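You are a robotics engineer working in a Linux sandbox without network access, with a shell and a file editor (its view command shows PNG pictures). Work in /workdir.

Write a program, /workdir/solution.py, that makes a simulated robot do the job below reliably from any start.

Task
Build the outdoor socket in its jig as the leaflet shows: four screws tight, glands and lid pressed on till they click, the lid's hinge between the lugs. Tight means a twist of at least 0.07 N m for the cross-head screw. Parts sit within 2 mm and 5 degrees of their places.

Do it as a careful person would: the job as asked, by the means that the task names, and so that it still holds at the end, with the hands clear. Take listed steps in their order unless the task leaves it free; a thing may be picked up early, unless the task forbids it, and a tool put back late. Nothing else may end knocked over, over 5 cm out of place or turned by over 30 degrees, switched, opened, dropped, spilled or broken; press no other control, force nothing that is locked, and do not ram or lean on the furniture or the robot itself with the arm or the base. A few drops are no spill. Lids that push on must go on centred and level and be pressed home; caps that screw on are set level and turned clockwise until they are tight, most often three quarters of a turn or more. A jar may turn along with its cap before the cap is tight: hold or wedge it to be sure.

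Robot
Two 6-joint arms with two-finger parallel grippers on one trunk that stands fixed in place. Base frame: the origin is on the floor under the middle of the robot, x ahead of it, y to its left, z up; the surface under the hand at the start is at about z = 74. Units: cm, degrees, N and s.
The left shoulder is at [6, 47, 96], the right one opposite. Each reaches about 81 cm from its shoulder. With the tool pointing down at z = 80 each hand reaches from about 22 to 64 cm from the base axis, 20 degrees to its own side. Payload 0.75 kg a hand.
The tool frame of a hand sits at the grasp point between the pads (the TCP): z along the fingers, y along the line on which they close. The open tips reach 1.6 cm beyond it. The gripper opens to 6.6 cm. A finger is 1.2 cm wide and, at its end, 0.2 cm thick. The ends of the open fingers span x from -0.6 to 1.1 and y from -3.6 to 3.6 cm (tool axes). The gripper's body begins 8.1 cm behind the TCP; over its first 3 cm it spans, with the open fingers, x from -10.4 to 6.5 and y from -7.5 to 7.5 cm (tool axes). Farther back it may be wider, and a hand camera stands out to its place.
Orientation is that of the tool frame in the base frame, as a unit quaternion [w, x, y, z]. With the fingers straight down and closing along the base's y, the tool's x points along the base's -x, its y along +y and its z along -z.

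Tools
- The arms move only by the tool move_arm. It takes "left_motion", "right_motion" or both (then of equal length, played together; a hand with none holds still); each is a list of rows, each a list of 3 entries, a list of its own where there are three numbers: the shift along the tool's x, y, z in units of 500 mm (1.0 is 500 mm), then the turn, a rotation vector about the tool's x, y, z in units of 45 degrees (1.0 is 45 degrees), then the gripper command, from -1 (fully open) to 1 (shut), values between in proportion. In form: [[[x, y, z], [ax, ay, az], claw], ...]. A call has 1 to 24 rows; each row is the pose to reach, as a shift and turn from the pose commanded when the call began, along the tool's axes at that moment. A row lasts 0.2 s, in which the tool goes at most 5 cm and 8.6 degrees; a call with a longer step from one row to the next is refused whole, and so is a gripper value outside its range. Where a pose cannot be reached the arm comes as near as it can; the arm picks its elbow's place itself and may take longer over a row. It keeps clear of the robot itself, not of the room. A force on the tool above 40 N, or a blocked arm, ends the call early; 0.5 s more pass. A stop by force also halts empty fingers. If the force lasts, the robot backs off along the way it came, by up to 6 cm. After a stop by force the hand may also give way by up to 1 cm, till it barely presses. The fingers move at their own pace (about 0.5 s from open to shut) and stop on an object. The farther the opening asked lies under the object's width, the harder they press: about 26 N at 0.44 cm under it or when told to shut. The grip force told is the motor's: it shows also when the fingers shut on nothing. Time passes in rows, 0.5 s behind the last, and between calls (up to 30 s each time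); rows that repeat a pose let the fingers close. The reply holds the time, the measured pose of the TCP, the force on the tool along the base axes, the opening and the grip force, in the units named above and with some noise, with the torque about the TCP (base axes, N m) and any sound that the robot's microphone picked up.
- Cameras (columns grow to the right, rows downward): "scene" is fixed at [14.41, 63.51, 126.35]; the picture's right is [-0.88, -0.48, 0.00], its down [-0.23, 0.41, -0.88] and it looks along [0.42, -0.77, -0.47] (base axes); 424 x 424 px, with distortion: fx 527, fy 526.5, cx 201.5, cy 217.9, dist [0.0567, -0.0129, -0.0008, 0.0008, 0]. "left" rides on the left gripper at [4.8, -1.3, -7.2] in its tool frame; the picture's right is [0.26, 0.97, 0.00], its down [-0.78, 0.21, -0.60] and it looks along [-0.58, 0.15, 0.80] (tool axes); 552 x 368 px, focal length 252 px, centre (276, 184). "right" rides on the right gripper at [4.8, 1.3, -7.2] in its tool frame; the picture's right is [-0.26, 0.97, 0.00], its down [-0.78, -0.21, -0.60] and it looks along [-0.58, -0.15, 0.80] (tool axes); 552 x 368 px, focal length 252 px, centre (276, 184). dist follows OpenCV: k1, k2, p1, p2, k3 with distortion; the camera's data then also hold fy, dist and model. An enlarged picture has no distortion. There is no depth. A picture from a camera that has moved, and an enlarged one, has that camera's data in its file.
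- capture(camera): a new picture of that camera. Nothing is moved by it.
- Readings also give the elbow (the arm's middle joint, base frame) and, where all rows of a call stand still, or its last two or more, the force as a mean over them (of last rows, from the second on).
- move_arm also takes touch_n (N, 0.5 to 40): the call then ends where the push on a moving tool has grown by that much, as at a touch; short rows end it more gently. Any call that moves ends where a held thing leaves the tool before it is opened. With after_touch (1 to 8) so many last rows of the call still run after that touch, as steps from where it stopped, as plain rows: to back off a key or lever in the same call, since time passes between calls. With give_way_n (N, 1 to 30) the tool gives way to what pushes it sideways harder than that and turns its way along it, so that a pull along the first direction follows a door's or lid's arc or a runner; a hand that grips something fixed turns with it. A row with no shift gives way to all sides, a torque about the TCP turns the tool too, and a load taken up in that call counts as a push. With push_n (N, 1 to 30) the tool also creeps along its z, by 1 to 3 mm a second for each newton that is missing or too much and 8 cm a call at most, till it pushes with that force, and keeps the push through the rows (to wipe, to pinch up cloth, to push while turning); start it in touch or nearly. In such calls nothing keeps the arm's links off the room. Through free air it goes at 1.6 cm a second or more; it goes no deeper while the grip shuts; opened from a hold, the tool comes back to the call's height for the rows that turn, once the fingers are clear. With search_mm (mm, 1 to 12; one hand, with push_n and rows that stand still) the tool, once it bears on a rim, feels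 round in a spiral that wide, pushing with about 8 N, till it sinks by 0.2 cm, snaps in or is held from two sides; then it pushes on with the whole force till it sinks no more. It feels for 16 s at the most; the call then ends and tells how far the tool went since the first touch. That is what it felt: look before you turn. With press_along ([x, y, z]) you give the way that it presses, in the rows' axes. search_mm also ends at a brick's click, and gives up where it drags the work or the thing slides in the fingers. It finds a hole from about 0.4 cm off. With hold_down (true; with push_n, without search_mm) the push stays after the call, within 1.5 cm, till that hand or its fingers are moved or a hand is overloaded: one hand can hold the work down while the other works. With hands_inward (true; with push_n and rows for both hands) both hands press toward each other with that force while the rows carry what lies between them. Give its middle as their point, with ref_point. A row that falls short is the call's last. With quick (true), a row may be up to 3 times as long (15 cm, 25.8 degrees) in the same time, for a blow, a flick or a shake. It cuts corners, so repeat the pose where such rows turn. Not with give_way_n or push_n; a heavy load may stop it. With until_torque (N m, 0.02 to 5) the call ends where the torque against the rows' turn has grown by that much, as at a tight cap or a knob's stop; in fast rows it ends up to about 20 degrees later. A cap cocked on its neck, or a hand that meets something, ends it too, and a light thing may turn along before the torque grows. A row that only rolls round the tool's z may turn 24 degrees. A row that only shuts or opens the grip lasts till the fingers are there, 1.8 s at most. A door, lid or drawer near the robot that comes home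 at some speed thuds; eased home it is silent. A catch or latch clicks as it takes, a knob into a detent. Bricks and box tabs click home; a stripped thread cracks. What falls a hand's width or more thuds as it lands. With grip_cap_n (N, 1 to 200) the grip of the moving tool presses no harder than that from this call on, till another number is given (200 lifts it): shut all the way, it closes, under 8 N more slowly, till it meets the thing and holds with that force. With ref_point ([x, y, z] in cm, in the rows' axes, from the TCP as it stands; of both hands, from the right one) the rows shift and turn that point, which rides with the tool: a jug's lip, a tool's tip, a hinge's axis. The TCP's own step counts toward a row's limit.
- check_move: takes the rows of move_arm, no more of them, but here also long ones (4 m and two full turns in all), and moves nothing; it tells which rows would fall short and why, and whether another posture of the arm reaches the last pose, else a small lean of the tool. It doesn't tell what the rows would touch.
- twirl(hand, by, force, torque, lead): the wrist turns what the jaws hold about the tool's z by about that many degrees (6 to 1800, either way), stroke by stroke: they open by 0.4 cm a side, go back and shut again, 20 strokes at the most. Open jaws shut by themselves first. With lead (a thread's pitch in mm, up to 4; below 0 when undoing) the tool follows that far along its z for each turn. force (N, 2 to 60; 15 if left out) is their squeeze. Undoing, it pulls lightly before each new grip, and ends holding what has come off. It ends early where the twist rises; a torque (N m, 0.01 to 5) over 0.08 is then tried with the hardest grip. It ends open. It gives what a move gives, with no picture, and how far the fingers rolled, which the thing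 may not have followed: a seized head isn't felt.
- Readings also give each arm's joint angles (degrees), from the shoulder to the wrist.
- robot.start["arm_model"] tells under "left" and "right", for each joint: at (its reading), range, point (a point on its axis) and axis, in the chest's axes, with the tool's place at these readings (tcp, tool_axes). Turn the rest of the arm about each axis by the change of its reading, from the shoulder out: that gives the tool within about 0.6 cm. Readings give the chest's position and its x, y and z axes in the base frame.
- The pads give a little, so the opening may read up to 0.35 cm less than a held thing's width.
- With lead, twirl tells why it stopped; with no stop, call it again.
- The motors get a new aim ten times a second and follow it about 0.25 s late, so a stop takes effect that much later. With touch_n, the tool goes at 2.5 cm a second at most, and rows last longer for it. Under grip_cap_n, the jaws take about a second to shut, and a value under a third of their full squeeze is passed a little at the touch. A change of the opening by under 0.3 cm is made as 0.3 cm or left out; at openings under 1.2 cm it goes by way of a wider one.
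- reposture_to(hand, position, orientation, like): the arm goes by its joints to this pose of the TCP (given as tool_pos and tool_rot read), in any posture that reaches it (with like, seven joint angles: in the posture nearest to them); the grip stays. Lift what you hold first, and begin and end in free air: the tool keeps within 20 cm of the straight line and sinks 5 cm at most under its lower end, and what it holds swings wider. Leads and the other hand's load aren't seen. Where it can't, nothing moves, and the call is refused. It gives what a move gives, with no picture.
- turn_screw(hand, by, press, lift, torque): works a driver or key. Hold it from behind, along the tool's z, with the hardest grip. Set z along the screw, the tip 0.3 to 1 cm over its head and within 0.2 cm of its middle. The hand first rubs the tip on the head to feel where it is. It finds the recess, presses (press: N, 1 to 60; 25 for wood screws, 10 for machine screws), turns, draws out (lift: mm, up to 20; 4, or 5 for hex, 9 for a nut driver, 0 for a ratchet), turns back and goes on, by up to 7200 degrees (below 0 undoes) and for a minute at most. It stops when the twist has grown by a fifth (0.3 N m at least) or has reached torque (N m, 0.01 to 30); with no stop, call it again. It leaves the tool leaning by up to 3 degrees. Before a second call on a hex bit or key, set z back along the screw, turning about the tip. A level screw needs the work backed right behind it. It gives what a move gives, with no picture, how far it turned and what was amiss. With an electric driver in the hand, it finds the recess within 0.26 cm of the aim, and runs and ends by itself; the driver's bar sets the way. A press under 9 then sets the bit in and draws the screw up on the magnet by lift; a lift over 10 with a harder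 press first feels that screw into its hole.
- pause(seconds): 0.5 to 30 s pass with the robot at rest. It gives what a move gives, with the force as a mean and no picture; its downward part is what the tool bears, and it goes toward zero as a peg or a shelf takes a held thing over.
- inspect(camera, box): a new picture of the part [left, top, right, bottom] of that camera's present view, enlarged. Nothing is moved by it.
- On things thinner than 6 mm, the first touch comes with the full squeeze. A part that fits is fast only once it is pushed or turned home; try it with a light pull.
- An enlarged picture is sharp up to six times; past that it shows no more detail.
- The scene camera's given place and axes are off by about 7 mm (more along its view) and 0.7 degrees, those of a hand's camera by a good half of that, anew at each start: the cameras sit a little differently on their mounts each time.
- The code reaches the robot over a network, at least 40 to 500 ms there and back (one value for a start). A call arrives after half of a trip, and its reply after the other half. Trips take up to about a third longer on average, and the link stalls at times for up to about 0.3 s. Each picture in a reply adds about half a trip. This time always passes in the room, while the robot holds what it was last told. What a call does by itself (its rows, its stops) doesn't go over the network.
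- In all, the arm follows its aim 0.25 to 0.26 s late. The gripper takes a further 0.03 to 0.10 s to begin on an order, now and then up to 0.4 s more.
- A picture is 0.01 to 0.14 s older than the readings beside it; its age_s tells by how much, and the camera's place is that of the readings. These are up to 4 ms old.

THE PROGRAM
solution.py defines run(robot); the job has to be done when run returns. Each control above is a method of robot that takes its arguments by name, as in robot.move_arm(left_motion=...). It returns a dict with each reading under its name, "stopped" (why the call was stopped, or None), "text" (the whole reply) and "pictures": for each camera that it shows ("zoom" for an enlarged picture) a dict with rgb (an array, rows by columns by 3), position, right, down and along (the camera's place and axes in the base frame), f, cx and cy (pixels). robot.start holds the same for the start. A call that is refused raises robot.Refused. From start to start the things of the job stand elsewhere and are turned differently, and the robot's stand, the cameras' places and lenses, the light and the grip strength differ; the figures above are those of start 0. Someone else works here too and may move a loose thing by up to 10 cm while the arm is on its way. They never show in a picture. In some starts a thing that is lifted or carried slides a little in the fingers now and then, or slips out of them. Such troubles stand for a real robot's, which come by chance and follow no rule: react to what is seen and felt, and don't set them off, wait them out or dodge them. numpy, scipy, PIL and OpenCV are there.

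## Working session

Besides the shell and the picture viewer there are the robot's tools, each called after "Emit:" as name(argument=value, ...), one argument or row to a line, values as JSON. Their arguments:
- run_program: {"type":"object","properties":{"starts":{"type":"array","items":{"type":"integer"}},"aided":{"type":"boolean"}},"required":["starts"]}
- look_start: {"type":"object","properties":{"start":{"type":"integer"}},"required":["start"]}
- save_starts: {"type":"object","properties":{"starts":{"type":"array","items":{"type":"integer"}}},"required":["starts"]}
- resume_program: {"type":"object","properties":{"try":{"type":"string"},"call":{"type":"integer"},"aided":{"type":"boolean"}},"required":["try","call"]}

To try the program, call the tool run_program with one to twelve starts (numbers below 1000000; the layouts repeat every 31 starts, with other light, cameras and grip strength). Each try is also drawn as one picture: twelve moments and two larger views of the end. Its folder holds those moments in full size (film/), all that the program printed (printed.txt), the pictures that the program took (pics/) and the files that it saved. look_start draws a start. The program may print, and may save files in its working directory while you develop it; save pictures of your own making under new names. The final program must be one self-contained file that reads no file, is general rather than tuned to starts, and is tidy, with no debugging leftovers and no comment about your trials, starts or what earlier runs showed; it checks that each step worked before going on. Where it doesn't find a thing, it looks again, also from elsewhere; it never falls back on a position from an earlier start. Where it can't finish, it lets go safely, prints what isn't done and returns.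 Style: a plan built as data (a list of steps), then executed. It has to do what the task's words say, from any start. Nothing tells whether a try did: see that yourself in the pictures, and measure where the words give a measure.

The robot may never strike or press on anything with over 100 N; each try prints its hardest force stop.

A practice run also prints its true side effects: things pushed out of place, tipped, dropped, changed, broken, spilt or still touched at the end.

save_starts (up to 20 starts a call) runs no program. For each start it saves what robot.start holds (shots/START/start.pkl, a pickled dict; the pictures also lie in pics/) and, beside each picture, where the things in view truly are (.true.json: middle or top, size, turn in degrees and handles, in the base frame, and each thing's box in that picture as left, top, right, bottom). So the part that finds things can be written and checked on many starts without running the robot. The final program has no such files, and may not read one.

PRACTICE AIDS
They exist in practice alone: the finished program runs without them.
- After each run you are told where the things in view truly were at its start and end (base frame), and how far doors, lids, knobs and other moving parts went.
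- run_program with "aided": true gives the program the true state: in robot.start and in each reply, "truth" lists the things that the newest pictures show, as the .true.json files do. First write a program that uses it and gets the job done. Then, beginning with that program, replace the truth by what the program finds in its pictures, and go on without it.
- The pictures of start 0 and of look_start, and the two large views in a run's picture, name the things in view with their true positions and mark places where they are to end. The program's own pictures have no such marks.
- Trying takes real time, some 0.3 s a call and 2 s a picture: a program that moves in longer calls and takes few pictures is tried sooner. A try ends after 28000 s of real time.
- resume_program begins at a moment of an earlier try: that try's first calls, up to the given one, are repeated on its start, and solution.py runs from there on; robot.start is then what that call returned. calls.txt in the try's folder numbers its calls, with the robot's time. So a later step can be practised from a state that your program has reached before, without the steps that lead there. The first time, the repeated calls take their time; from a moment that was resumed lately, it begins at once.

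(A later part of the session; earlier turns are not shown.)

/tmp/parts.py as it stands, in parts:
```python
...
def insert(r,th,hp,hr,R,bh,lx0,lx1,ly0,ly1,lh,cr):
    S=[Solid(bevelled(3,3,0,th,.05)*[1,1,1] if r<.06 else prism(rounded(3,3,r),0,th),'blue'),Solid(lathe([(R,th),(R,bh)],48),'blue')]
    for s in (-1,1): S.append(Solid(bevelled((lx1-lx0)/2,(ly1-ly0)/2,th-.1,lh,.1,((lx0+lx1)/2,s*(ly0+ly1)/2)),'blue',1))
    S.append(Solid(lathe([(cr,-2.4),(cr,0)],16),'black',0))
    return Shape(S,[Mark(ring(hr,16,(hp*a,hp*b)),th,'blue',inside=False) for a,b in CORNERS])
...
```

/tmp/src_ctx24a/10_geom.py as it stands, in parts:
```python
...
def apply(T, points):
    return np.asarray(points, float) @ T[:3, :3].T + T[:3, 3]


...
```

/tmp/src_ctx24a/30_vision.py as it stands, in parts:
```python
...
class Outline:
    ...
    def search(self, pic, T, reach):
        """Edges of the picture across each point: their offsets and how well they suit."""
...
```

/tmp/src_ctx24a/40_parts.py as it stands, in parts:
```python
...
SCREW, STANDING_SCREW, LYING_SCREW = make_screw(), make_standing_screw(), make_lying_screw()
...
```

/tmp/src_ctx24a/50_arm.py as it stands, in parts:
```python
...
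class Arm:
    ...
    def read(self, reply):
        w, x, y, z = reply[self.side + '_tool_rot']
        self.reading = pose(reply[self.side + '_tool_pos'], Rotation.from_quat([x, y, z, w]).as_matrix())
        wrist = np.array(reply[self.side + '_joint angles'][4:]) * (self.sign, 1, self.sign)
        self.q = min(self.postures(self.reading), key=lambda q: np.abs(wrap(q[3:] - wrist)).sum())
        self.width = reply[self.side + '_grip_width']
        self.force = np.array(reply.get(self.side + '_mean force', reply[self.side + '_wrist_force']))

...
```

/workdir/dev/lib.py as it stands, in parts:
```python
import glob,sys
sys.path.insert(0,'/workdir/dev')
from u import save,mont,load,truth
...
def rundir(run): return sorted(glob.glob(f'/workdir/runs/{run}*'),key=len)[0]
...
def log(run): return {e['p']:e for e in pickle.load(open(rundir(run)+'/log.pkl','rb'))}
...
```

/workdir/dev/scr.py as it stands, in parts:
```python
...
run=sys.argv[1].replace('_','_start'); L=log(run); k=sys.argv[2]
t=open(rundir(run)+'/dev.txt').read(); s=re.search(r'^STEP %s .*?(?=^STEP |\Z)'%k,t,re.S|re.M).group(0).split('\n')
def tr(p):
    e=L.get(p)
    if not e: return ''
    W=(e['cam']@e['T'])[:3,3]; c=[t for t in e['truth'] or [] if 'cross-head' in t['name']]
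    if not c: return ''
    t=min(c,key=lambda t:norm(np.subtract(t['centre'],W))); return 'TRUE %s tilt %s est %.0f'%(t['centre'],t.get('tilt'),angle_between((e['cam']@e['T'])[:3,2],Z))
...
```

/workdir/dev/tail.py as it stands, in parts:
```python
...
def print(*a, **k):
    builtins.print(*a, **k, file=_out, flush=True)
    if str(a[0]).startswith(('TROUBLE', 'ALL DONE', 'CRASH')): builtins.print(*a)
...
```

```bash
cd /workdir && export OMP_NUM_THREADS=1 OPENBLAS_NUM_THREADS=1 && for a in "085_352 9" "085_330 12" "085_331 10"; do echo "=== $a"; python3 dev/scr.py $a | cut -c1-135 | grep -v "sees screw" | head -32; done; ls runs/085_start330 runs/085_start330/film
```

```text
=== 085_352 9
STEP 9 stand screw 1 in its hole
[534] plan ('screw 1', (False,), 'right', 15, ([ 0. ,  0. , -0.4]), 'n', ([52.29, -7.62]), -15, ([ 0.22,  0.13, -0.97]), True)
[550] pick (True, 0.79, ([-0.05, -0.06, -0.17, -1.48, -1.94, -0.23]))
[627] plan ('screw 1', (False,), 'right', 27, ([ 0.02, -0.12, -1.01]), 'F', ([28.75, -2.06]), -120, ([-0.13,  0.44, -0.89]), False)
[632] pick (False, 2.3, None)
[633] plan ('screw 1', (False,), 'right', 7, ([ 0.05, -0.25, -1.32]), 'n', ([29.85, -2.51]), 150, ([ 0.04, -0.11, -0.99]), False)
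[638] pick (False, 2.59, None)
[639] plan None
[639] plan None
TROUBLE in 9 stand screw 1 in its hole : no hand gets at screw 1
[671] plan None
[671] plan None
TROUBLE in 9 stand screw 1 in its hole : there is no room to move the screw 1 to
   feel left -0.35 short -0.12 [ 0.17 -0.02 -0.12] [-3.4 -0.7  3.8]
[739] plan None
[739] plan None
[754] clearing (([54.91, -4.91, 76.24]), ([ 51.2 , -18.95,  75.37]))
[789] plan ('screw 1', (), 'left', 52, ([-0. ,  0. , -0.4]), 'n', ([52.29, -7.62]), 0, ([ 0.3 , -0.73, -0.62]), True)
   feel left -0.34 short -0.06 [ 0.21  0.03 -0.06] [-1.2 -0.1  1.3]
[829] plan ('screw 1', (False,), 'right', 29, ([-0. ,  0. , -0.4]), 'n', ([52.29, -7.62]), 67, ([ 0.48,  0.06, -0.87]), True)
[834] pick (False, 1.58, None)
[855] plan ('screw 1', (False,), 'right', 22, ([ 0. , -0. , -0.4]), 'n', ([52.29, -7.62]), 30, ([ 0.37,  0.05, -0.93]), True)
[863] pick (False, 1.58, None)
[864] plan ('screw 1', (False,), 'right', 29, ([ 0. ,  0. , -0.4]), 'n', ([52.29, -7.62]), 38, ([ 0.48,  0.06, -0.87]), True)
[868] pick (False, 1.58, None)
[917] plan ('screw 1', (False,), 'right', 22, ([-0. , -0. , -0.4]), 'n', ([52.29, -7.62]), -82, ([ 0.37,  0.05, -0.93]), True)
[924] pick (False, 1.58, None)
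[925] plan ('screw 1', (False,), 'right', 15, ([-0. ,  0. , -0.4]), 'n', ([52.29, -7.62]), 172, ([ 0.22,  0.13, -0.97]), True)
[930] pick (False, 1.58, None)
TROUBLE: capped in 9
=== 085_330 12
STEP 12 stand screw 4 in its hole
[626] plan ('screw 4', (False,), 'right', 8, ([ 0. , -0. , -0.4]), 'n', ([48.36, -7.12]), 142, ([ 0.1 ,  0.1 , -0.99]), True)
[641] pick (True, 0.78, ([-0.01, -0.01, -0.06, -0.48,  0.31,  0.01]))
[655] plan ('screw 4', (False,), 'left', 7, ([ 0.  , -0.22, -0.63]), 'n', ([28.75,  5.06]), -15, ([-0.05,  0.12, -0.99]), False)
   feel left -0.70 short -0.80 [-0.12  0.   -0.8 ] [-0.4  0.  -0.6]
[680] pick (False, 2.11, None)
[681] plan ('screw 4', (False,), 'left', 7, ([ 0.  , -0.22, -0.63]), 'n', ([28.75,  5.06]), -15, ([-0.05,  0.12, -0.99]), False)
   feel left -0.66 short -0.94 [ 0.03  0.25 -0.94] [-1.1  1.4  0.4]
[702] pick (False, 2.11, None)
[703] plan ('screw 4', (False,), 'left', 5, ([-0.  , -0.27, -0.6 ]), 'n', ([29.  ,  5.02]), 0, ([-0.09, -0.03, -1.  ]), False)
[707] pick (False, 2.11, None)
[720] plan ('screw 4', (False,), 'right', 36, ([-0. , -0. , -0.4]), 'n', ([48.36, -7.12]), 135, ([ 0.51,  0.29, -0.81]), True)
[737] pick (False, 1.6, None)
[738] plan ('screw 4', (False,), 'right', 15, ([-0. , -0. , -0.4]), 'n', ([48.36, -7.12]), -172, ([ 0.18,  0.18, -0.97]), True)
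[753] pick (False, 1.6, None)
[754] plan ('screw 4', (False,), 'right', 15, ([ 0. , -0. , -0.4]), 'n', ([48.36, -7.12]), -172, ([ 0.18,  0.18, -0.97]), True)
[764] pick (False, 1.6, None)
[765] plan ('screw 4', (False,), 'right', 22, ([-0. ,  0. , -0.4]), 'n', ([48.36, -7.12]), 150, ([ 0.26,  0.26, -0.93]), True)
[782] pick (False, 1.6, None)
[783] plan ('screw 4', (False,), 'right', 29, ([ 0. ,  0. , -0.4]), 'n', ([48.36, -7.12]), 142, ([ 0.34,  0.34, -0.87]), True)
[796] pick (False, 1.6, None)
[797] plan ('screw 4', (False,), 'right', 8, ([-0. , -0. , -0.4]), 'n', ([48.36, -7.12]), -180, ([ 0.1 ,  0.1 , -0.99]), True)
[809] pick (False, 1.6, None)
[810] plan ('screw 4', (False,), 'right', 15, ([ 0. , -0. , -0.4]), 'n', ([48.36, -7.12]), -172, ([ 0.18,  0.18, -0.97]), True)
[820] pick (False, 1.6, None)
[821] plan ('screw 4', (False,), 'right', 52, ([-0. ,  0. , -0.4]), 'n', ([48.36, -7.12]), 120, ([ 0.73,  0.3 , -0.62]), True)
[833] pick (False, 1.6, None)
[834] plan ('screw 4', (False,), 'right', 36, ([ 0. , -0. , -0.4]), 'n', ([48.36, -7.12]), 128, ([ 0.51,  0.29, -0.81]), True)
[845] pick (False, 1.6, None)
[846] plan ('screw 4', (False,), 'right', 22, ([ 0. ,  0. , -0.4]), 'n', ([48.36, -7.12]), 150, ([ 0.26,  0.26, -0.93]), True)
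[858] pick (False, 1.6, None)
[859] plan ('screw 4', (False,), 'right', 29, ([ 0. ,  0. , -0.4]), 'n', ([48.36, -7.12]), 142, ([ 0.34,  0.34, -0.87]), True)
=== 085_331 10
STEP 10 stand screw 2 in its hole
[656] plan ('screw 2', (False,), 'right', 22, ([ 0. ,  0. , -0.4]), 'n', ([53.04, -7.15]), 180, ([ 0.1 ,  0.36, -0.93]), True)
[674] pick (True, 0.78, ([-0.03, -0.04, -0.04, -0.54, -1.13,  0.1 ]))
[707] plan ('screw 2', (False,), 'left', 44, ([ 0. ,  0. , -0.3]), 'n', ([53.04, -7.15]), 97, ([ 0.6 , -0.35, -0.72]), True)
[712] pick (False, 1.59, None)
[723] plan None
[723] plan None
[742] clearing (([56.08, -4.23, 77.54]), ([56.09,  4.76, 76.55]))
[786] plan ('screw 2', (), 'right', 29, ([ 0. ,  0. , -0.4]), 'n', ([53.04, -7.15]), -173, ([ 0.06,  0.48, -0.87]), True)
   feel left -0.25 short -0.06 [ 0.14 -0.06 -0.06] [-3.7 -0.7  4.2]
[823] plan ('screw 2', (False,), 'right', 22, ([-0. ,  0. , -0.4]), 'n', ([53.04, -7.15]), 172, ([ 0.1 ,  0.36, -0.93]), True)
[839] pick (False, 1.6, None)
[840] plan ('screw 2', (False,), 'right', 15, ([ 0. , -0. , -0.4]), 'n', ([53.04, -7.15]), 135, ([ 0.18,  0.18, -0.97]), True)
[851] pick (False, 1.6, None)
[852] plan ('screw 2', (False,), 'right', 15, ([ 0. , -0. , -0.4]), 'n', ([53.04, -7.15]), 128, ([ 0.18,  0.18, -0.97]), True)
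[856] pick (False, 1.6, None)
[857] plan ('screw 2', (False,), 'right', 22, ([-0. ,  0. , -0.3]), 'n', ([53.04, -7.15]), 135, ([ 0.1 ,  0.36, -0.93]), True)
[873] pick (False, 1.6, None)
[874] plan ('screw 2', (False,), 'right', 15, ([ 0. ,  0. , -0.3]), 'n', ([53.04, -7.15]), 143, ([ 0.16,  0.21, -0.97]), True)
[881] pick (False, 1.6, None)
[882] plan ('screw 2', (False,), 'right', 22, ([ 0. ,  0. , -0.3]), 'n', ([53.04, -7.15]), 135, ([ 0.1 ,  0.36, -0.93]), True)
[900] pick (False, 1.6, None)
[901] plan ('screw 2', (False,), 'right', 15, ([-0. , -0. , -0.4]), 'n', ([53.04, -7.15]), 128, ([ 0.18,  0.18, -0.97]), True)
[913] pick (False, 1.6, None)
[914] plan ('screw 2', (False,), 'right', 22, ([ 0. , -0. , -0.4]), 'n', ([53.04, -7.15]), 158, ([ 0.1 ,  0.36, -0.93]), True)
[918] pick (False, 1.6, None)
[919] plan ('screw 2', (False,), 'right', 15, ([ 0. ,  0. , -0.3]), 'n', ([53.04, -7.15]), 143, ([ 0.16,  0.21, -0.97]), True)
[923] pick (False, 1.6, None)
[924] plan ('screw 2', (False,), 'right', 22, ([-0. , -0. , -0.3]), 'n', ([53.04, -7.15]), 135, ([ 0.1 ,  0.36, -0.93]), True)
[943] pick (False, 1.6, None)
[944] plan ('screw 2', (False,), 'right', 15, ([-0. , -0. , -0.4]), 'n', ([53.04, -7.15]), 128, ([ 0.18,  0.18, -0.97]), True)
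[959] pick (False, 1.6, None)
runs/085_start330:
at_end.pkl
at_s0.pkl
at_s1.pkl
at_s10.pkl
at_s11.pkl
at_s12.pkl
at_s2.pkl
at_s3.pkl
at_s4.pkl
at_s5.pkl
at_s6.pkl
at_s7.pkl
at_s8.pkl
at_s9.pkl
calls.txt
dev.txt
film
film.png
log.pkl
pics
printed.txt
set.pkl
solution.py

runs/085_start330/film:
00_0s.png
01_152s.png
02_527s.png
03_827s.png
04_1250s.png
05_1439s.png
06_1525s.png
07_1683s.png
08_1823s.png
09_1913s.png
10_1971s.png
11_2023s.png
```

```bash
cd /workdir && export OMP_NUM_THREADS=1 OPENBLAS_NUM_THREADS=1 && cat > /tmp/q.py <<'E'
import sys,re; sys.path.insert(0,'/workdir/dev')
from lib import *
run=sys.argv[1].replace('_','_start'); L=log(run); k=sys.argv[2]; lo,hi=int(sys.argv[3]),int(sys.argv[4])
t=open(rundir(run)+'/dev.txt').read(); s=re.search(r'^STEP %s .*?(?=^STEP |\Z)'%k,t,re.S|re.M).group(0).split('\n')
seen=set()
for l in s:
    m=re.search(r'\[(\d+) p(\d+)\] \w sees screw \d ([\d.]+) n(\d+) reach ([\d.]+)',l)
    if m and lo<=int(m.group(1))<=hi:
        p=int(m.group(2)); e=L.get(p)
        if p in seen or not e: continue
        seen.add(p)
        W=(e['cam']@e['T']); c=[t for t in e['truth'] or [] if 'cross-head' in t['name']]
        print(l[:48],'est',apply(W,SCREW.centre).round(1),W[:3,2].round(1),[(t['centre'],t.get('tilt')) for t in c if t['centre'][2]>80.85 or t['centre'][2]<80.7 or t.get('tilt',0)>10][:2])
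    elif re.search(r'^\[(\d+)\] (pick)',l) and lo<=int(re.search(r'\d+',l).group(0))<=hi: print(l[:60])
E
python3 /tmp/q.py 085_330 12 642 770 | cut -c1-150; python3 /tmp/q.py 085_331 10 675 856 | cut -c1-150
```

```text
  [655 p177] r sees screw 4 0.47 n136 reach 1.3  est [48.1 -6.6 81.3] [-0.3  0.7  0.7] [([47.9, -6.7, 81.5], 48)]
  [663 p178] l sees screw 4 0.34 n156 reach 1.3  est [48.3 -6.6 82.9] [-0.4  0.7 -0.6] [([47.9, -6.7, 81.5], 48)]
  [665 p179] l sees screw 4 0.38 n242 reach 0.4  est [47.6 -5.3 83.2] [-0.4  0.8 -0.5] [([47.9, -6.7, 81.5], 48)]
  [667 p180] l sees screw 4 0.40 n236 reach 0.4  est [47.3 -4.8 83.4] [-0.4  0.8 -0.5] [([47.9, -6.7, 81.5], 48)]
[680] pick (False, 2.11, None)
  [685 p181] l sees screw 4 0.37 n147 reach 1.3  est [47.3 -4.5 83.6] [-0.4  0.7 -0.5] [([47.9, -6.7, 81.5], 48)]
  [687 p182] l sees screw 4 0.35 n239 reach 0.4  est [47.3 -4.9 83.4] [-0.4  0.7 -0.5] [([47.9, -6.7, 81.5], 48)]
  [689 p183] l sees screw 4 0.38 n237 reach 0.4  est [47.2 -4.8 83.4] [-0.4  0.7 -0.5] [([47.9, -6.7, 81.5], 48)]
[702] pick (False, 2.11, None)
  [707 p184] l sees screw 4 0.28 n146 reach 1.3  est [47.1 -5.  83.8] [-0.3  0.8 -0.5] [([47.9, -6.7, 81.5], 48)]
[707] pick (False, 2.11, None)
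  [715 p187] l sees screw 4 0.29 n103 reach 1.3  est [46.  -0.  79.6] [ 0.1 -0.2  1. ] [([47.9, -6.7, 81.5], 48)]
  [716 p188] l sees screw 4 0.50 n99 reach 1.3 d est [47.9 -6.3 82.7] [-0.   0.6  0.8] [([47.9, -6.7, 81.5], 48)]
  [717 p189] l sees screw 4 0.34 n108 reach 1.3  est [45.9 -0.3 79.8] [0.2 0.1 1. ] [([47.9, -6.7, 81.5], 48)]
  [718 p190] l sees screw 4 0.51 n138 reach 1.3  est [48.1 -6.1 83.4] [-0.2  0.6  0.8] [([47.9, -6.7, 81.5], 48)]
  [719 p191] l sees screw 4 0.25 n109 reach 1.3  est [44.7 -4.4 78.3] [ 0.1 -0.8  0.7] [([47.9, -6.7, 81.5], 48)]
  [720 p192] l sees screw 4 0.26 n105 reach 1.3  est [45.8 -2.7 75.3] [0.5 0.2 0.9] [([47.9, -6.7, 81.5], 48)]
  [728 p193] r sees screw 4 0.62 n154 reach 1.2  est [47.7 -6.8 82.3] [-0.3  0.6  0.7] [([47.9, -6.7, 81.5], 48)]
  [730 p194] r sees screw 4 0.48 n248 reach 0.3  est [47.3 -7.2 82.7] [-0.3  0.7  0.7] [([47.9, -6.7, 81.5], 48)]
  [732 p195] r sees screw 4 0.47 n249 reach 0.3  est [47.2 -7.3 82.9] [-0.3  0.7  0.6] [([47.9, -6.7, 81.5], 48)]
[737] pick (False, 1.6, None)
  [742 p196] r sees screw 4 0.65 n151 reach 1.2  est [47.1 -6.3 82.5] [-0.4  0.6  0.7] [([47.9, -6.7, 81.5], 48)]
  [744 p197] r sees screw 4 0.56 n256 reach 0.3  est [46.4 -6.5 82.7] [-0.4  0.6  0.7] [([47.9, -6.7, 81.5], 48)]
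  [746 p198] r sees screw 4 0.55 n254 reach 0.3  est [46.1 -6.5 82.9] [-0.4  0.6  0.7] [([47.9, -6.7, 81.5], 48)]
[753] pick (False, 1.6, None)
  [758 p199] r sees screw 4 0.62 n150 reach 1.3  est [46.4 -6.3 82.9] [-0.5  0.5  0.7] [([47.9, -6.7, 81.5], 48)]
  [760 p200] r sees screw 4 0.59 n246 reach 0.3  est [46.5 -6.5 82.7] [-0.5  0.5  0.7] [([47.9, -6.7, 81.5], 48)]
[764] pick (False, 1.6, None)
  [769 p201] r sees screw 4 0.57 n149 reach 1.2  est [47.1 -6.8 83.1] [-0.4  0.5  0.8] [([47.9, -6.7, 81.5], 48)]
  [688 p184] r sees screw 2 0.00 n0 reach 1.3 d  est [45.2  0.2 74.6] [-0.4 -0.2  0.9] [([55.6, -4.4, 76.4], 0), ([33.8, -25.5, 75.2], 0)]
  [689 p185] r sees screw 2 0.29 n103 reach 1.3  est [54.3 -7.3 82.1] [0.2 0.2 1. ] [([55.6, -4.4, 76.4], 0), ([33.8, -25.5, 75.2], 0)]
  [690 p186] r sees screw 2 0.00 n0 reach 1.3 d  est [55.9  0.6 74.1] [-0.  -0.2  1. ] [([55.6, -4.4, 76.4], 0), ([33.8, -25.5, 75.2], 0)]
  [691 p187] r sees screw 2 0.00 n0 reach 1.3 d  est [47.4 -0.1 75.8] [-0.2 -0.1  1. ] [([55.6, -4.4, 76.4], 0), ([33.8, -25.5, 75.2], 0)]
  [692 p188] r sees screw 2 0.00 n0 reach 1.3 d  est [51.6  0.3 74.1] [ 0.5 -0.1  0.8] [([55.6, -4.4, 76.4], 0), ([33.8, -25.5, 75.2], 0)]
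  [693 p189] r sees screw 2 0.29 n109 reach 1.3  est [55.8 -4.7 80.5] [ 0.1 -0.   1. ] [([55.6, -4.4, 76.4], 0), ([33.8, -25.5, 75.2], 0)]
  [702 p192] l sees screw 2 0.21 n96 reach 1.3 d est [55.7  0.6 79.2] [0.1 0.1 1. ] [([55.6, -4.4, 76.4], 0), ([33.8, -25.5, 75.2], 0)]
  [703 p193] l sees screw 2 0.27 n124 reach 1.3  est [54.2 -5.7 82.2] [ 0.2 -0.3  1. ] [([55.6, -4.4, 76.4], 0), ([33.8, -25.5, 75.2], 0)]
  [704 p194] l sees screw 2 0.47 n42 reach 1.3 d est [52.1 -0.8 77.5] [ 0.2 -0.2  1. ] [([55.6, -4.4, 76.4], 0), ([33.8, -25.5, 75.2], 0)]
  [705 p195] l sees screw 2 0.51 n63 reach 1.3 d est [49.8 -0.7 76. ] [-0.3 -0.4  0.9] [([55.6, -4.4, 76.4], 0), ([33.8, -25.5, 75.2], 0)]
  [706 p196] l sees screw 2 0.28 n110 reach 1.3  est [47.5  0.7 79.1] [ 0. -0.  1.] [([55.6, -4.4, 76.4], 0), ([33.8, -25.5, 75.2], 0)]
  [707 p197] l sees screw 2 0.32 n86 reach 1.3 d est [46.8  0.5 78.9] [0.5 0.2 0.8] [([55.6, -4.4, 76.4], 0), ([33.8, -25.5, 75.2], 0)]
  [712 p198] l sees screw 2 0.21 n156 reach 1.2  est [44.7 -0.2 75.4] [0.6 0.5 0.6] [([55.6, -4.4, 76.4], 0), ([33.8, -25.5, 75.2], 0)]
[712] pick (False, 1.59, None)
  [721 p201] l sees screw 2 0.00 n0 reach 1.3 d  est [45.4  0.  74.2] [0.2 0.1 1. ] [([55.6, -4.4, 76.4], 0), ([33.8, -25.5, 75.2], 0)]
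  [722 p202] l sees screw 2 0.02 n29 reach 1.3 d est [44.7 -4.  74.3] [-0.2  0.1  1. ] [([55.6, -4.4, 76.4], 0), ([33.8, -25.5, 75.2], 0)]
  [723 p203] l sees screw 2 0.47 n53 reach 1.3 d est [56.1 -4.2 76.5] [-0.  0.  1.] [([55.6, -4.4, 76.4], 0), ([33.8, -25.5, 75.2], 0)]
  [746 p209] r sees screw 2 0.98 n112 reach 1.4  est [55.9 -4.3 76.4] [-0. -0.  1.] [([55.6, -4.4, 76.4], 0), ([33.8, -25.5, 75.2], 0)]
  [760 p212] l sees screw 2 0.30 n109 reach 1.3  est [49.7 -0.8 75.4] [-0.5 -0.   0.9] [([55.7, -1.7, 75.7], 81), ([33.8, -25.5, 75.2], 0)]
  [761 p213] l sees screw 2 0.26 n71 reach 1.3 d est [52.6 -9.7 75.6] [-0.1 -0.3  0.9] [([55.7, -1.7, 75.7], 81), ([33.8, -25.5, 75.2], 0)]
  [762 p214] l sees screw 2 0.34 n100 reach 1.3  est [46.8  0.8 79.2] [0.6 0.4 0.7] [([55.7, -1.7, 75.7], 81), ([33.8, -25.5, 75.2], 0)]
  [763 p215] l sees screw 2 0.38 n110 reach 1.3  est [47.2  1.  78.9] [0.1 0.1 1. ] [([55.7, -1.7, 75.7], 81), ([33.8, -25.5, 75.2], 0)]
  [764 p216] l sees screw 2 0.30 n113 reach 1.3  est [51.9 -0.5 78.7] [-0.   0.3  1. ] [([55.7, -1.7, 75.7], 81), ([33.8, -25.5, 75.2], 0)]
  [765 p217] l sees screw 2 0.31 n112 reach 1.3  est [55.5  1.3 79.4] [ 0.2 -0.   1. ] [([55.7, -1.7, 75.7], 81), ([33.8, -25.5, 75.2], 0)]
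  [770 p220] l sees screw 2 0.00 n0 reach 1.3 d  est [45.4  0.  74.3] [0.2 0.1 1. ] [([55.7, -1.7, 75.7], 81), ([33.8, -25.5, 75.2], 0)]
  [771 p221] l sees screw 2 0.00 n0 reach 1.3 d  est [52.8 -6.9 81.2] [ 0.  -0.3  1. ] [([55.7, -1.7, 75.7], 81), ([33.8, -25.5, 75.2], 0)]
  [772 p222] l sees screw 2 0.00 n0 reach 1.3 d  est [56.4 -0.3 74.1] [-0.3  0.4  0.9] [([55.7, -1.7, 75.7], 81), ([33.8, -25.5, 75.2], 0)]
  [773 p223] l sees screw 2 0.00 n0 reach 1.3 d  est [44.8 -0.7 76.6] [0.5 0.  0.9] [([55.7, -1.7, 75.7], 81), ([33.8, -25.5, 75.2], 0)]
  [774 p224] l sees screw 2 0.15 n23 reach 1.3 d est [50.5 19.5 74.4] [ 0.6 -0.2  0.7] [([55.7, -1.7, 75.7], 81), ([33.8, -25.5, 75.2], 0)]
  [775 p225] l sees screw 2 0.00 n0 reach 1.3 d  est [48.  17.8 73.7] [-0.5  0.2  0.8] [([55.7, -1.7, 75.7], 81), ([33.8, -25.5, 75.2], 0)]
  [781 p228] l sees screw 2 0.31 n109 reach 1.3  est [45.1  0.8 78.2] [-0.5  0.3  0.8] [([55.7, -1.7, 75.7], 81), ([33.8, -25.5, 75.2], 0)]
  [782 p229] l sees screw 2 0.27 n82 reach 1.3 d est [52.1 -6.5 80.5] [-0.3  0.4  0.9] [([55.7, -1.7, 75.7], 81), ([33.8, -25.5, 75.2], 0)]
  [783 p230] l sees screw 2 0.33 n65 reach 1.3 d est [44.8  1.1 77.8] [-0.2  0.   1. ] [([55.7, -1.7, 75.7], 81), ([33.8, -25.5, 75.2], 0)]
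  [784 p231] l sees screw 2 0.83 n15 reach 1.3 d est [57.5 -1.2 73.5] [ 0.1 -0.2  1. ] [([55.7, -1.7, 75.7], 81), ([33.8, -25.5, 75.2], 0)]
  [785 p232] l sees screw 2 0.58 n104 reach 1.3  est [52.2 -2.  81.7] [-0.1  0.2  1. ] [([55.7, -1.7, 75.7], 81), ([33.8, -25.5, 75.2], 0)]
  [786 p233] l sees screw 2 0.23 n123 reach 1.3  est [49.5  2.2 76.7] [0.5 0.2 0.9] [([55.7, -1.7, 75.7], 81), ([33.8, -25.5, 75.2], 0)]
  [828 p240] r sees screw 2 0.39 n99 reach 1.2 d est [46.1  0.2 75.2] [-0.5 -0.1  0.8] [([55.7, -1.7, 75.7], 81), ([33.8, -25.5, 75.2], 0)]
  [830 p241] r sees screw 2 0.61 n67 reach 0.3 d est [46.2  0.1 75.3] [-0.6 -0.   0.8] [([55.7, -1.7, 75.7], 81), ([33.8, -25.5, 75.2], 0)]
  [832 p242] r sees screw 2 0.55 n94 reach 0.3 d est [46.2  0.2 75.2] [-0.5 -0.   0.8] [([55.7, -1.7, 75.7], 81), ([33.8, -25.5, 75.2], 0)]
[839] pick (False, 1.6, None)
  [844 p243] r sees screw 2 0.38 n106 reach 1.3  est [46.4  0.4 75.3] [-0.5 -0.2  0.8] [([55.7, -1.7, 75.7], 81), ([33.8, -25.5, 75.2], 0)]
  [846 p244] r sees screw 2 0.42 n170 reach 0.3  est [46.1  0.3 75.3] [-0.5 -0.2  0.9] [([55.7, -1.7, 75.7], 81), ([33.8, -25.5, 75.2], 0)]
[851] pick (False, 1.6, None)
  [856 p245] r sees screw 2 0.39 n106 reach 1.3  est [46.3  0.5 75.2] [-0.4 -0.3  0.9] [([55.7, -1.7, 75.7], 81), ([33.8, -25.5, 75.2], 0)]
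[856] pick (False, 1.6, None)
```

```bash
cd /workdir && export OMP_NUM_THREADS=1 OPENBLAS_NUM_THREADS=1 && python3 dev/vv.py 3 0.75 085_331:241 085_331:241r 085_331:233r 085_330:193 085_329:297 085_329:280r; sed -n 1,150p src/40_parts.py | grep -n "JIG\|INSERT\|SCREW\|FLANGE\|PLATE" | cut -c1-170
```

```text
7:FLANGE = 5.6         # height of the insert's flange over the plate
10:PLATE = 75.4         # height of the jig's plate
12:SCREW_PLACES = [(-2.19, y, 0.9) for y in (5.5, 1.9, -1.7, -5.3)]
17:    solids = [Solid(bevelled(6.16, 6.16, TABLE - PLATE - 0.1, 0, 0.15), 'slate', 1)]
143:JIG, BOX, STRIP, GASKET, INSERT, LID = make_jig(), make_box(), make_strip(), make_gasket(), make_insert(), make_lid()
145:SCREW, STANDING_SCREW, LYING_SCREW = make_screw(), make_standing_screw(), make_lying_screw()
147:SCREW_HOLE = Shape([Solid(prism(ring(0.24), -0.1, 0), 'blue', 0)], [Mark(ring(0.24, 24), 0, 'blue', inside=False)])
```

View /tmp/a.png

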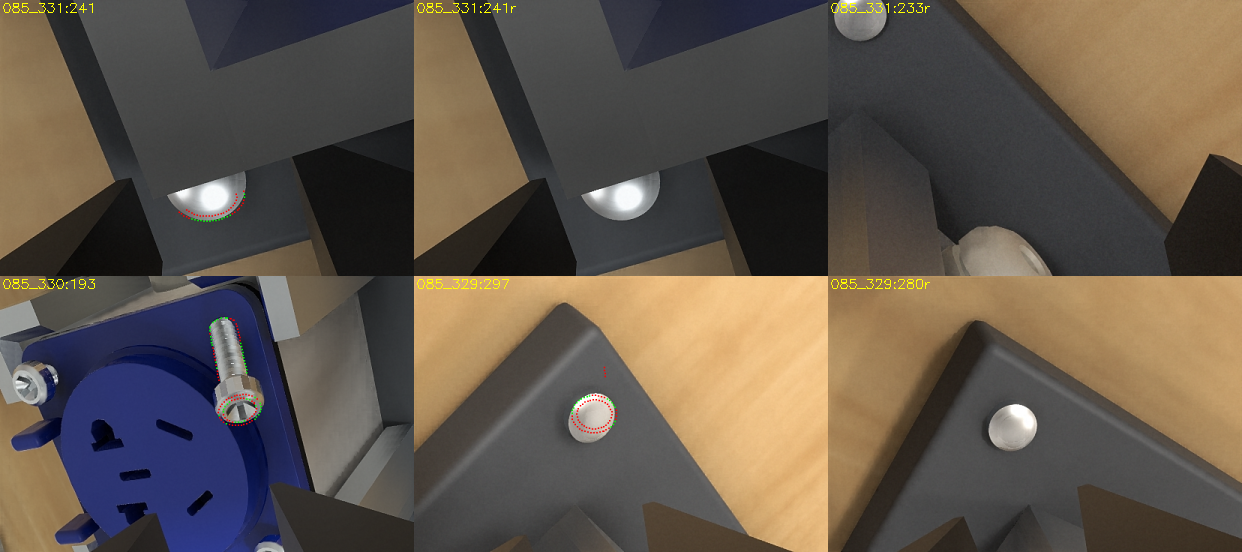

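```bash
cd /workdir && sed -n 1,40p src/40_parts.py; grep -n "def make_insert" -A16 src/40_parts.py;  grep -n "def make_screw" -A30 src/40_parts.py
```

```text
# ---------------------------------------------------------------- the things

HOLE = 2.29          # the screw holes lie this far off both axes
BOX_HEIGHT = 5.0
POCKET = 0.76        # height of the rim of the pocket in the box
FLANGE = 5.6         # height of the insert's flange over the plate
GLAND_HEIGHT = 1.92  # of the gland holes' middle in the box
BORE_DEPTH = 6.4     # how deep the driver's bit stands in the tool block
PLATE = 75.4         # height of the jig's plate
GLAND_PLACES = [(2.05, y, 0) for y in (-3.5, 3.72)]                  # on the stand
SCREW_PLACES = [(-2.19, y, 0.9) for y in (5.5, 1.9, -1.7, -5.3)]


def make_jig():
    inner, outer, leg, top = 3.075, 3.83, 1.905, 5.61
    solids = [Solid(bevelled(6.16, 6.16, TABLE - PLATE - 0.1, 0, 0.15), 'slate', 1)]
    section = [(inner, 0), (outer, 0), (outer, top), (inner + 0.24, top), (inner, top - 0.52)]
    for sx, sy in CORNERS:
        bolt = lathe([(0.465, 0), (0.38, 0.09), (0.14, 0.15)], 16, (sx * 5.14, sy * 5.14))
        wall = np.array([(a, b, z) for a, z in section for b in (leg, a)])
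        solids += [Solid(bolt, 'bright', 1), Solid(wall * (sx, sy, 1), 'steel'),
                   Solid(wall[:, [1, 0, 2]] * (sx, sy, 1), 'steel')]
    return Shape(solids)


def make_box():
    inner, outline = 2.705, rounded(3, 3, 0.55)
    solids, marks, mouth = [Solid(prism(outline, 0, 0.3), 'white', 1)], [], []
    wall = np.vstack([outline[outline[:, 0] >= np.abs(outline[:, 1]) - 1e-6], [(inner, inner), (inner, -inner)]])
    arc = ring(0.44, 16, (HOLE, HOLE))[12:7:-1]
    boss = np.vstack([[(inner, HOLE - 0.44)], arc, [(HOLE - 0.44, inner)]])
    for k in range(4):
        F = turned(Z * 90 * k)
        solids.append(Solid(apply(F, prism(wall, 0, BOX_HEIGHT)), 'white', 1))
        solids.append(Solid(apply(F, prism(np.vstack([boss, [(inner, inner)]]), 0, BOX_HEIGHT)), 'white', 0))
        marks.append(Mark(ring(0.2, 16, (HOLE, HOLE)), BOX_HEIGHT, 'hole', F))
        mouth.append(boss @ F[:2, :2].T)
    solids.append(Solid(prism(rounded(2.0, 1.11), 0, POCKET), 'white', 0))
    marks += [Mark(np.vstack(mouth), BOX_HEIGHT, 'hole')]
61:def make_insert():
62-    """Its origin lies on the underside of the flange."""
63-    solids = [Solid(prism(rounded(3, 3, 0.6), 0, 0.4), 'blue'), Solid(lathe([(2.31, 0.4), (2.31, 1.11)], 48), 'blue'),
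64-              Solid(lathe([(2.15, -0.9), (2.52, -0.45), (2.52, 0)]), 'black', 1),
65-              Solid(lathe([(1.85, -2.9), (2.15, -1.85), (2.15, -0.9)], 12), 'black', 0)]
66-    solids += [Solid(bevelled(0.4, 0.16, 0.3, 1.5, 0.1, (2.8, 1.2 * s)), 'blue', 1) for s in (-1, 1)]
67-    marks = [Mark(ring(0.24, 16, (HOLE * sx, HOLE * sy)), 0, 'blue', face, inside=False)
68-             for sx, sy in CORNERS for face in (pose(Z * 0.4), turned(X * 180))]
69-    marks += [Mark(rounded(0.42, 0.1, 0.09), 1.11, 'hole', flat(x, y, 0, yaw))
70-              for x, y, yaw in ((0.42, 0, 0), (-0.965, 0.815, 30), (-0.965, -0.815, -30))]
71-    marks += [Mark(ring(0.28, 16, at), 2.9, 'brass', turned(X * 180)) for at in ring(1.26, 3, phase=60)]
72-    return Shape(solids, marks)
73-
74-
75-def make_lid():
76-    return Shape([Solid(lathe([(2.65, 0), (2.65, 0.8), (2.605, 0.905), (2.5, 0.95)], 48), 'blue', 1),
77-                  Solid(bevelled(0.42, 0.91, 0.37, 1.15, 0.12, (2.72, 0)), 'blue', 1),
92:def make_screw():
93-    """Its origin lies on top of its head, whose side is a mirror and gives no outline."""
94-    return Shape([Solid(lathe([(0.46, -0.37), (0.46, -0.12), (0.366, 0)], 24), 'plain', 0),
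95-                  Solid(lathe([(0.2, -1.98), (0.253, -1.93), (0.253, -0.37)], 24), 'bright', 1)],
96-                 [Mark(ring(0.366), 0, 'bright'), Mark(ring(0.285), 0, 'bright', inside=False)])
97-
98-
99-def make_standing_screw():
100-    """A screw in the open, where the side of its head mirrors the light."""
101-    return Shape([Solid(lathe([(0.45, -0.37), (0.45, -0.12), (0.36, 0)], 24), 'bright', 1),
102-                  Solid(lathe([(0.19, -1.98), (0.24, -1.9), (0.24, -0.37)], 24), 'bright', 1)],
103-                 [Mark(ring(0.285), 0, 'bright', inside=False)])
104-
105-
106-def make_lying_screw():
107-    """What shines of a screw that is seen from the side."""
108-    return Shape([Solid(lathe([(0.42, -0.37), (0.42, -0.12), (0.33, 0)], 24), 'bright', 1),
109-                  Solid(lathe([(0.15, -1.98), (0.2, -1.8), (0.2, -0.37)], 24), 'bright', 1)])
110-
111-
112-def make_driver():
113-    """Its origin is the tip of its bit."""
114-    solids = [Solid(bevelled(2.1, 2.06, 11.41, 22, 0.57), 'blue', 1),
115-              Solid(lathe([(0.7, 8.6), (1.49, 9.68), (1.49, 11.4)], 24), 'black', 1),
116-              Solid(bevelled(1.57, 0.394, 10.11, 11.0, 0.1, (-1.57, 0)), 'red', 1),
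117-              Solid(lathe([(0.08, 0), (0.29, 0.72), (0.29, 2.1)], 24), 'black', 1),
118-              Solid(lathe([(0.34, 2.1), (0.34, 8.6)], 24), 'black', 1)]
119-    return Shape(solids, [Mark(rounded(1.5, 3.09), 2.1, 'black', pose(Z * 15.9, rot(X * 90 * s))) for s in (-1, 1)])
120-
121-
122-def make_block():
```

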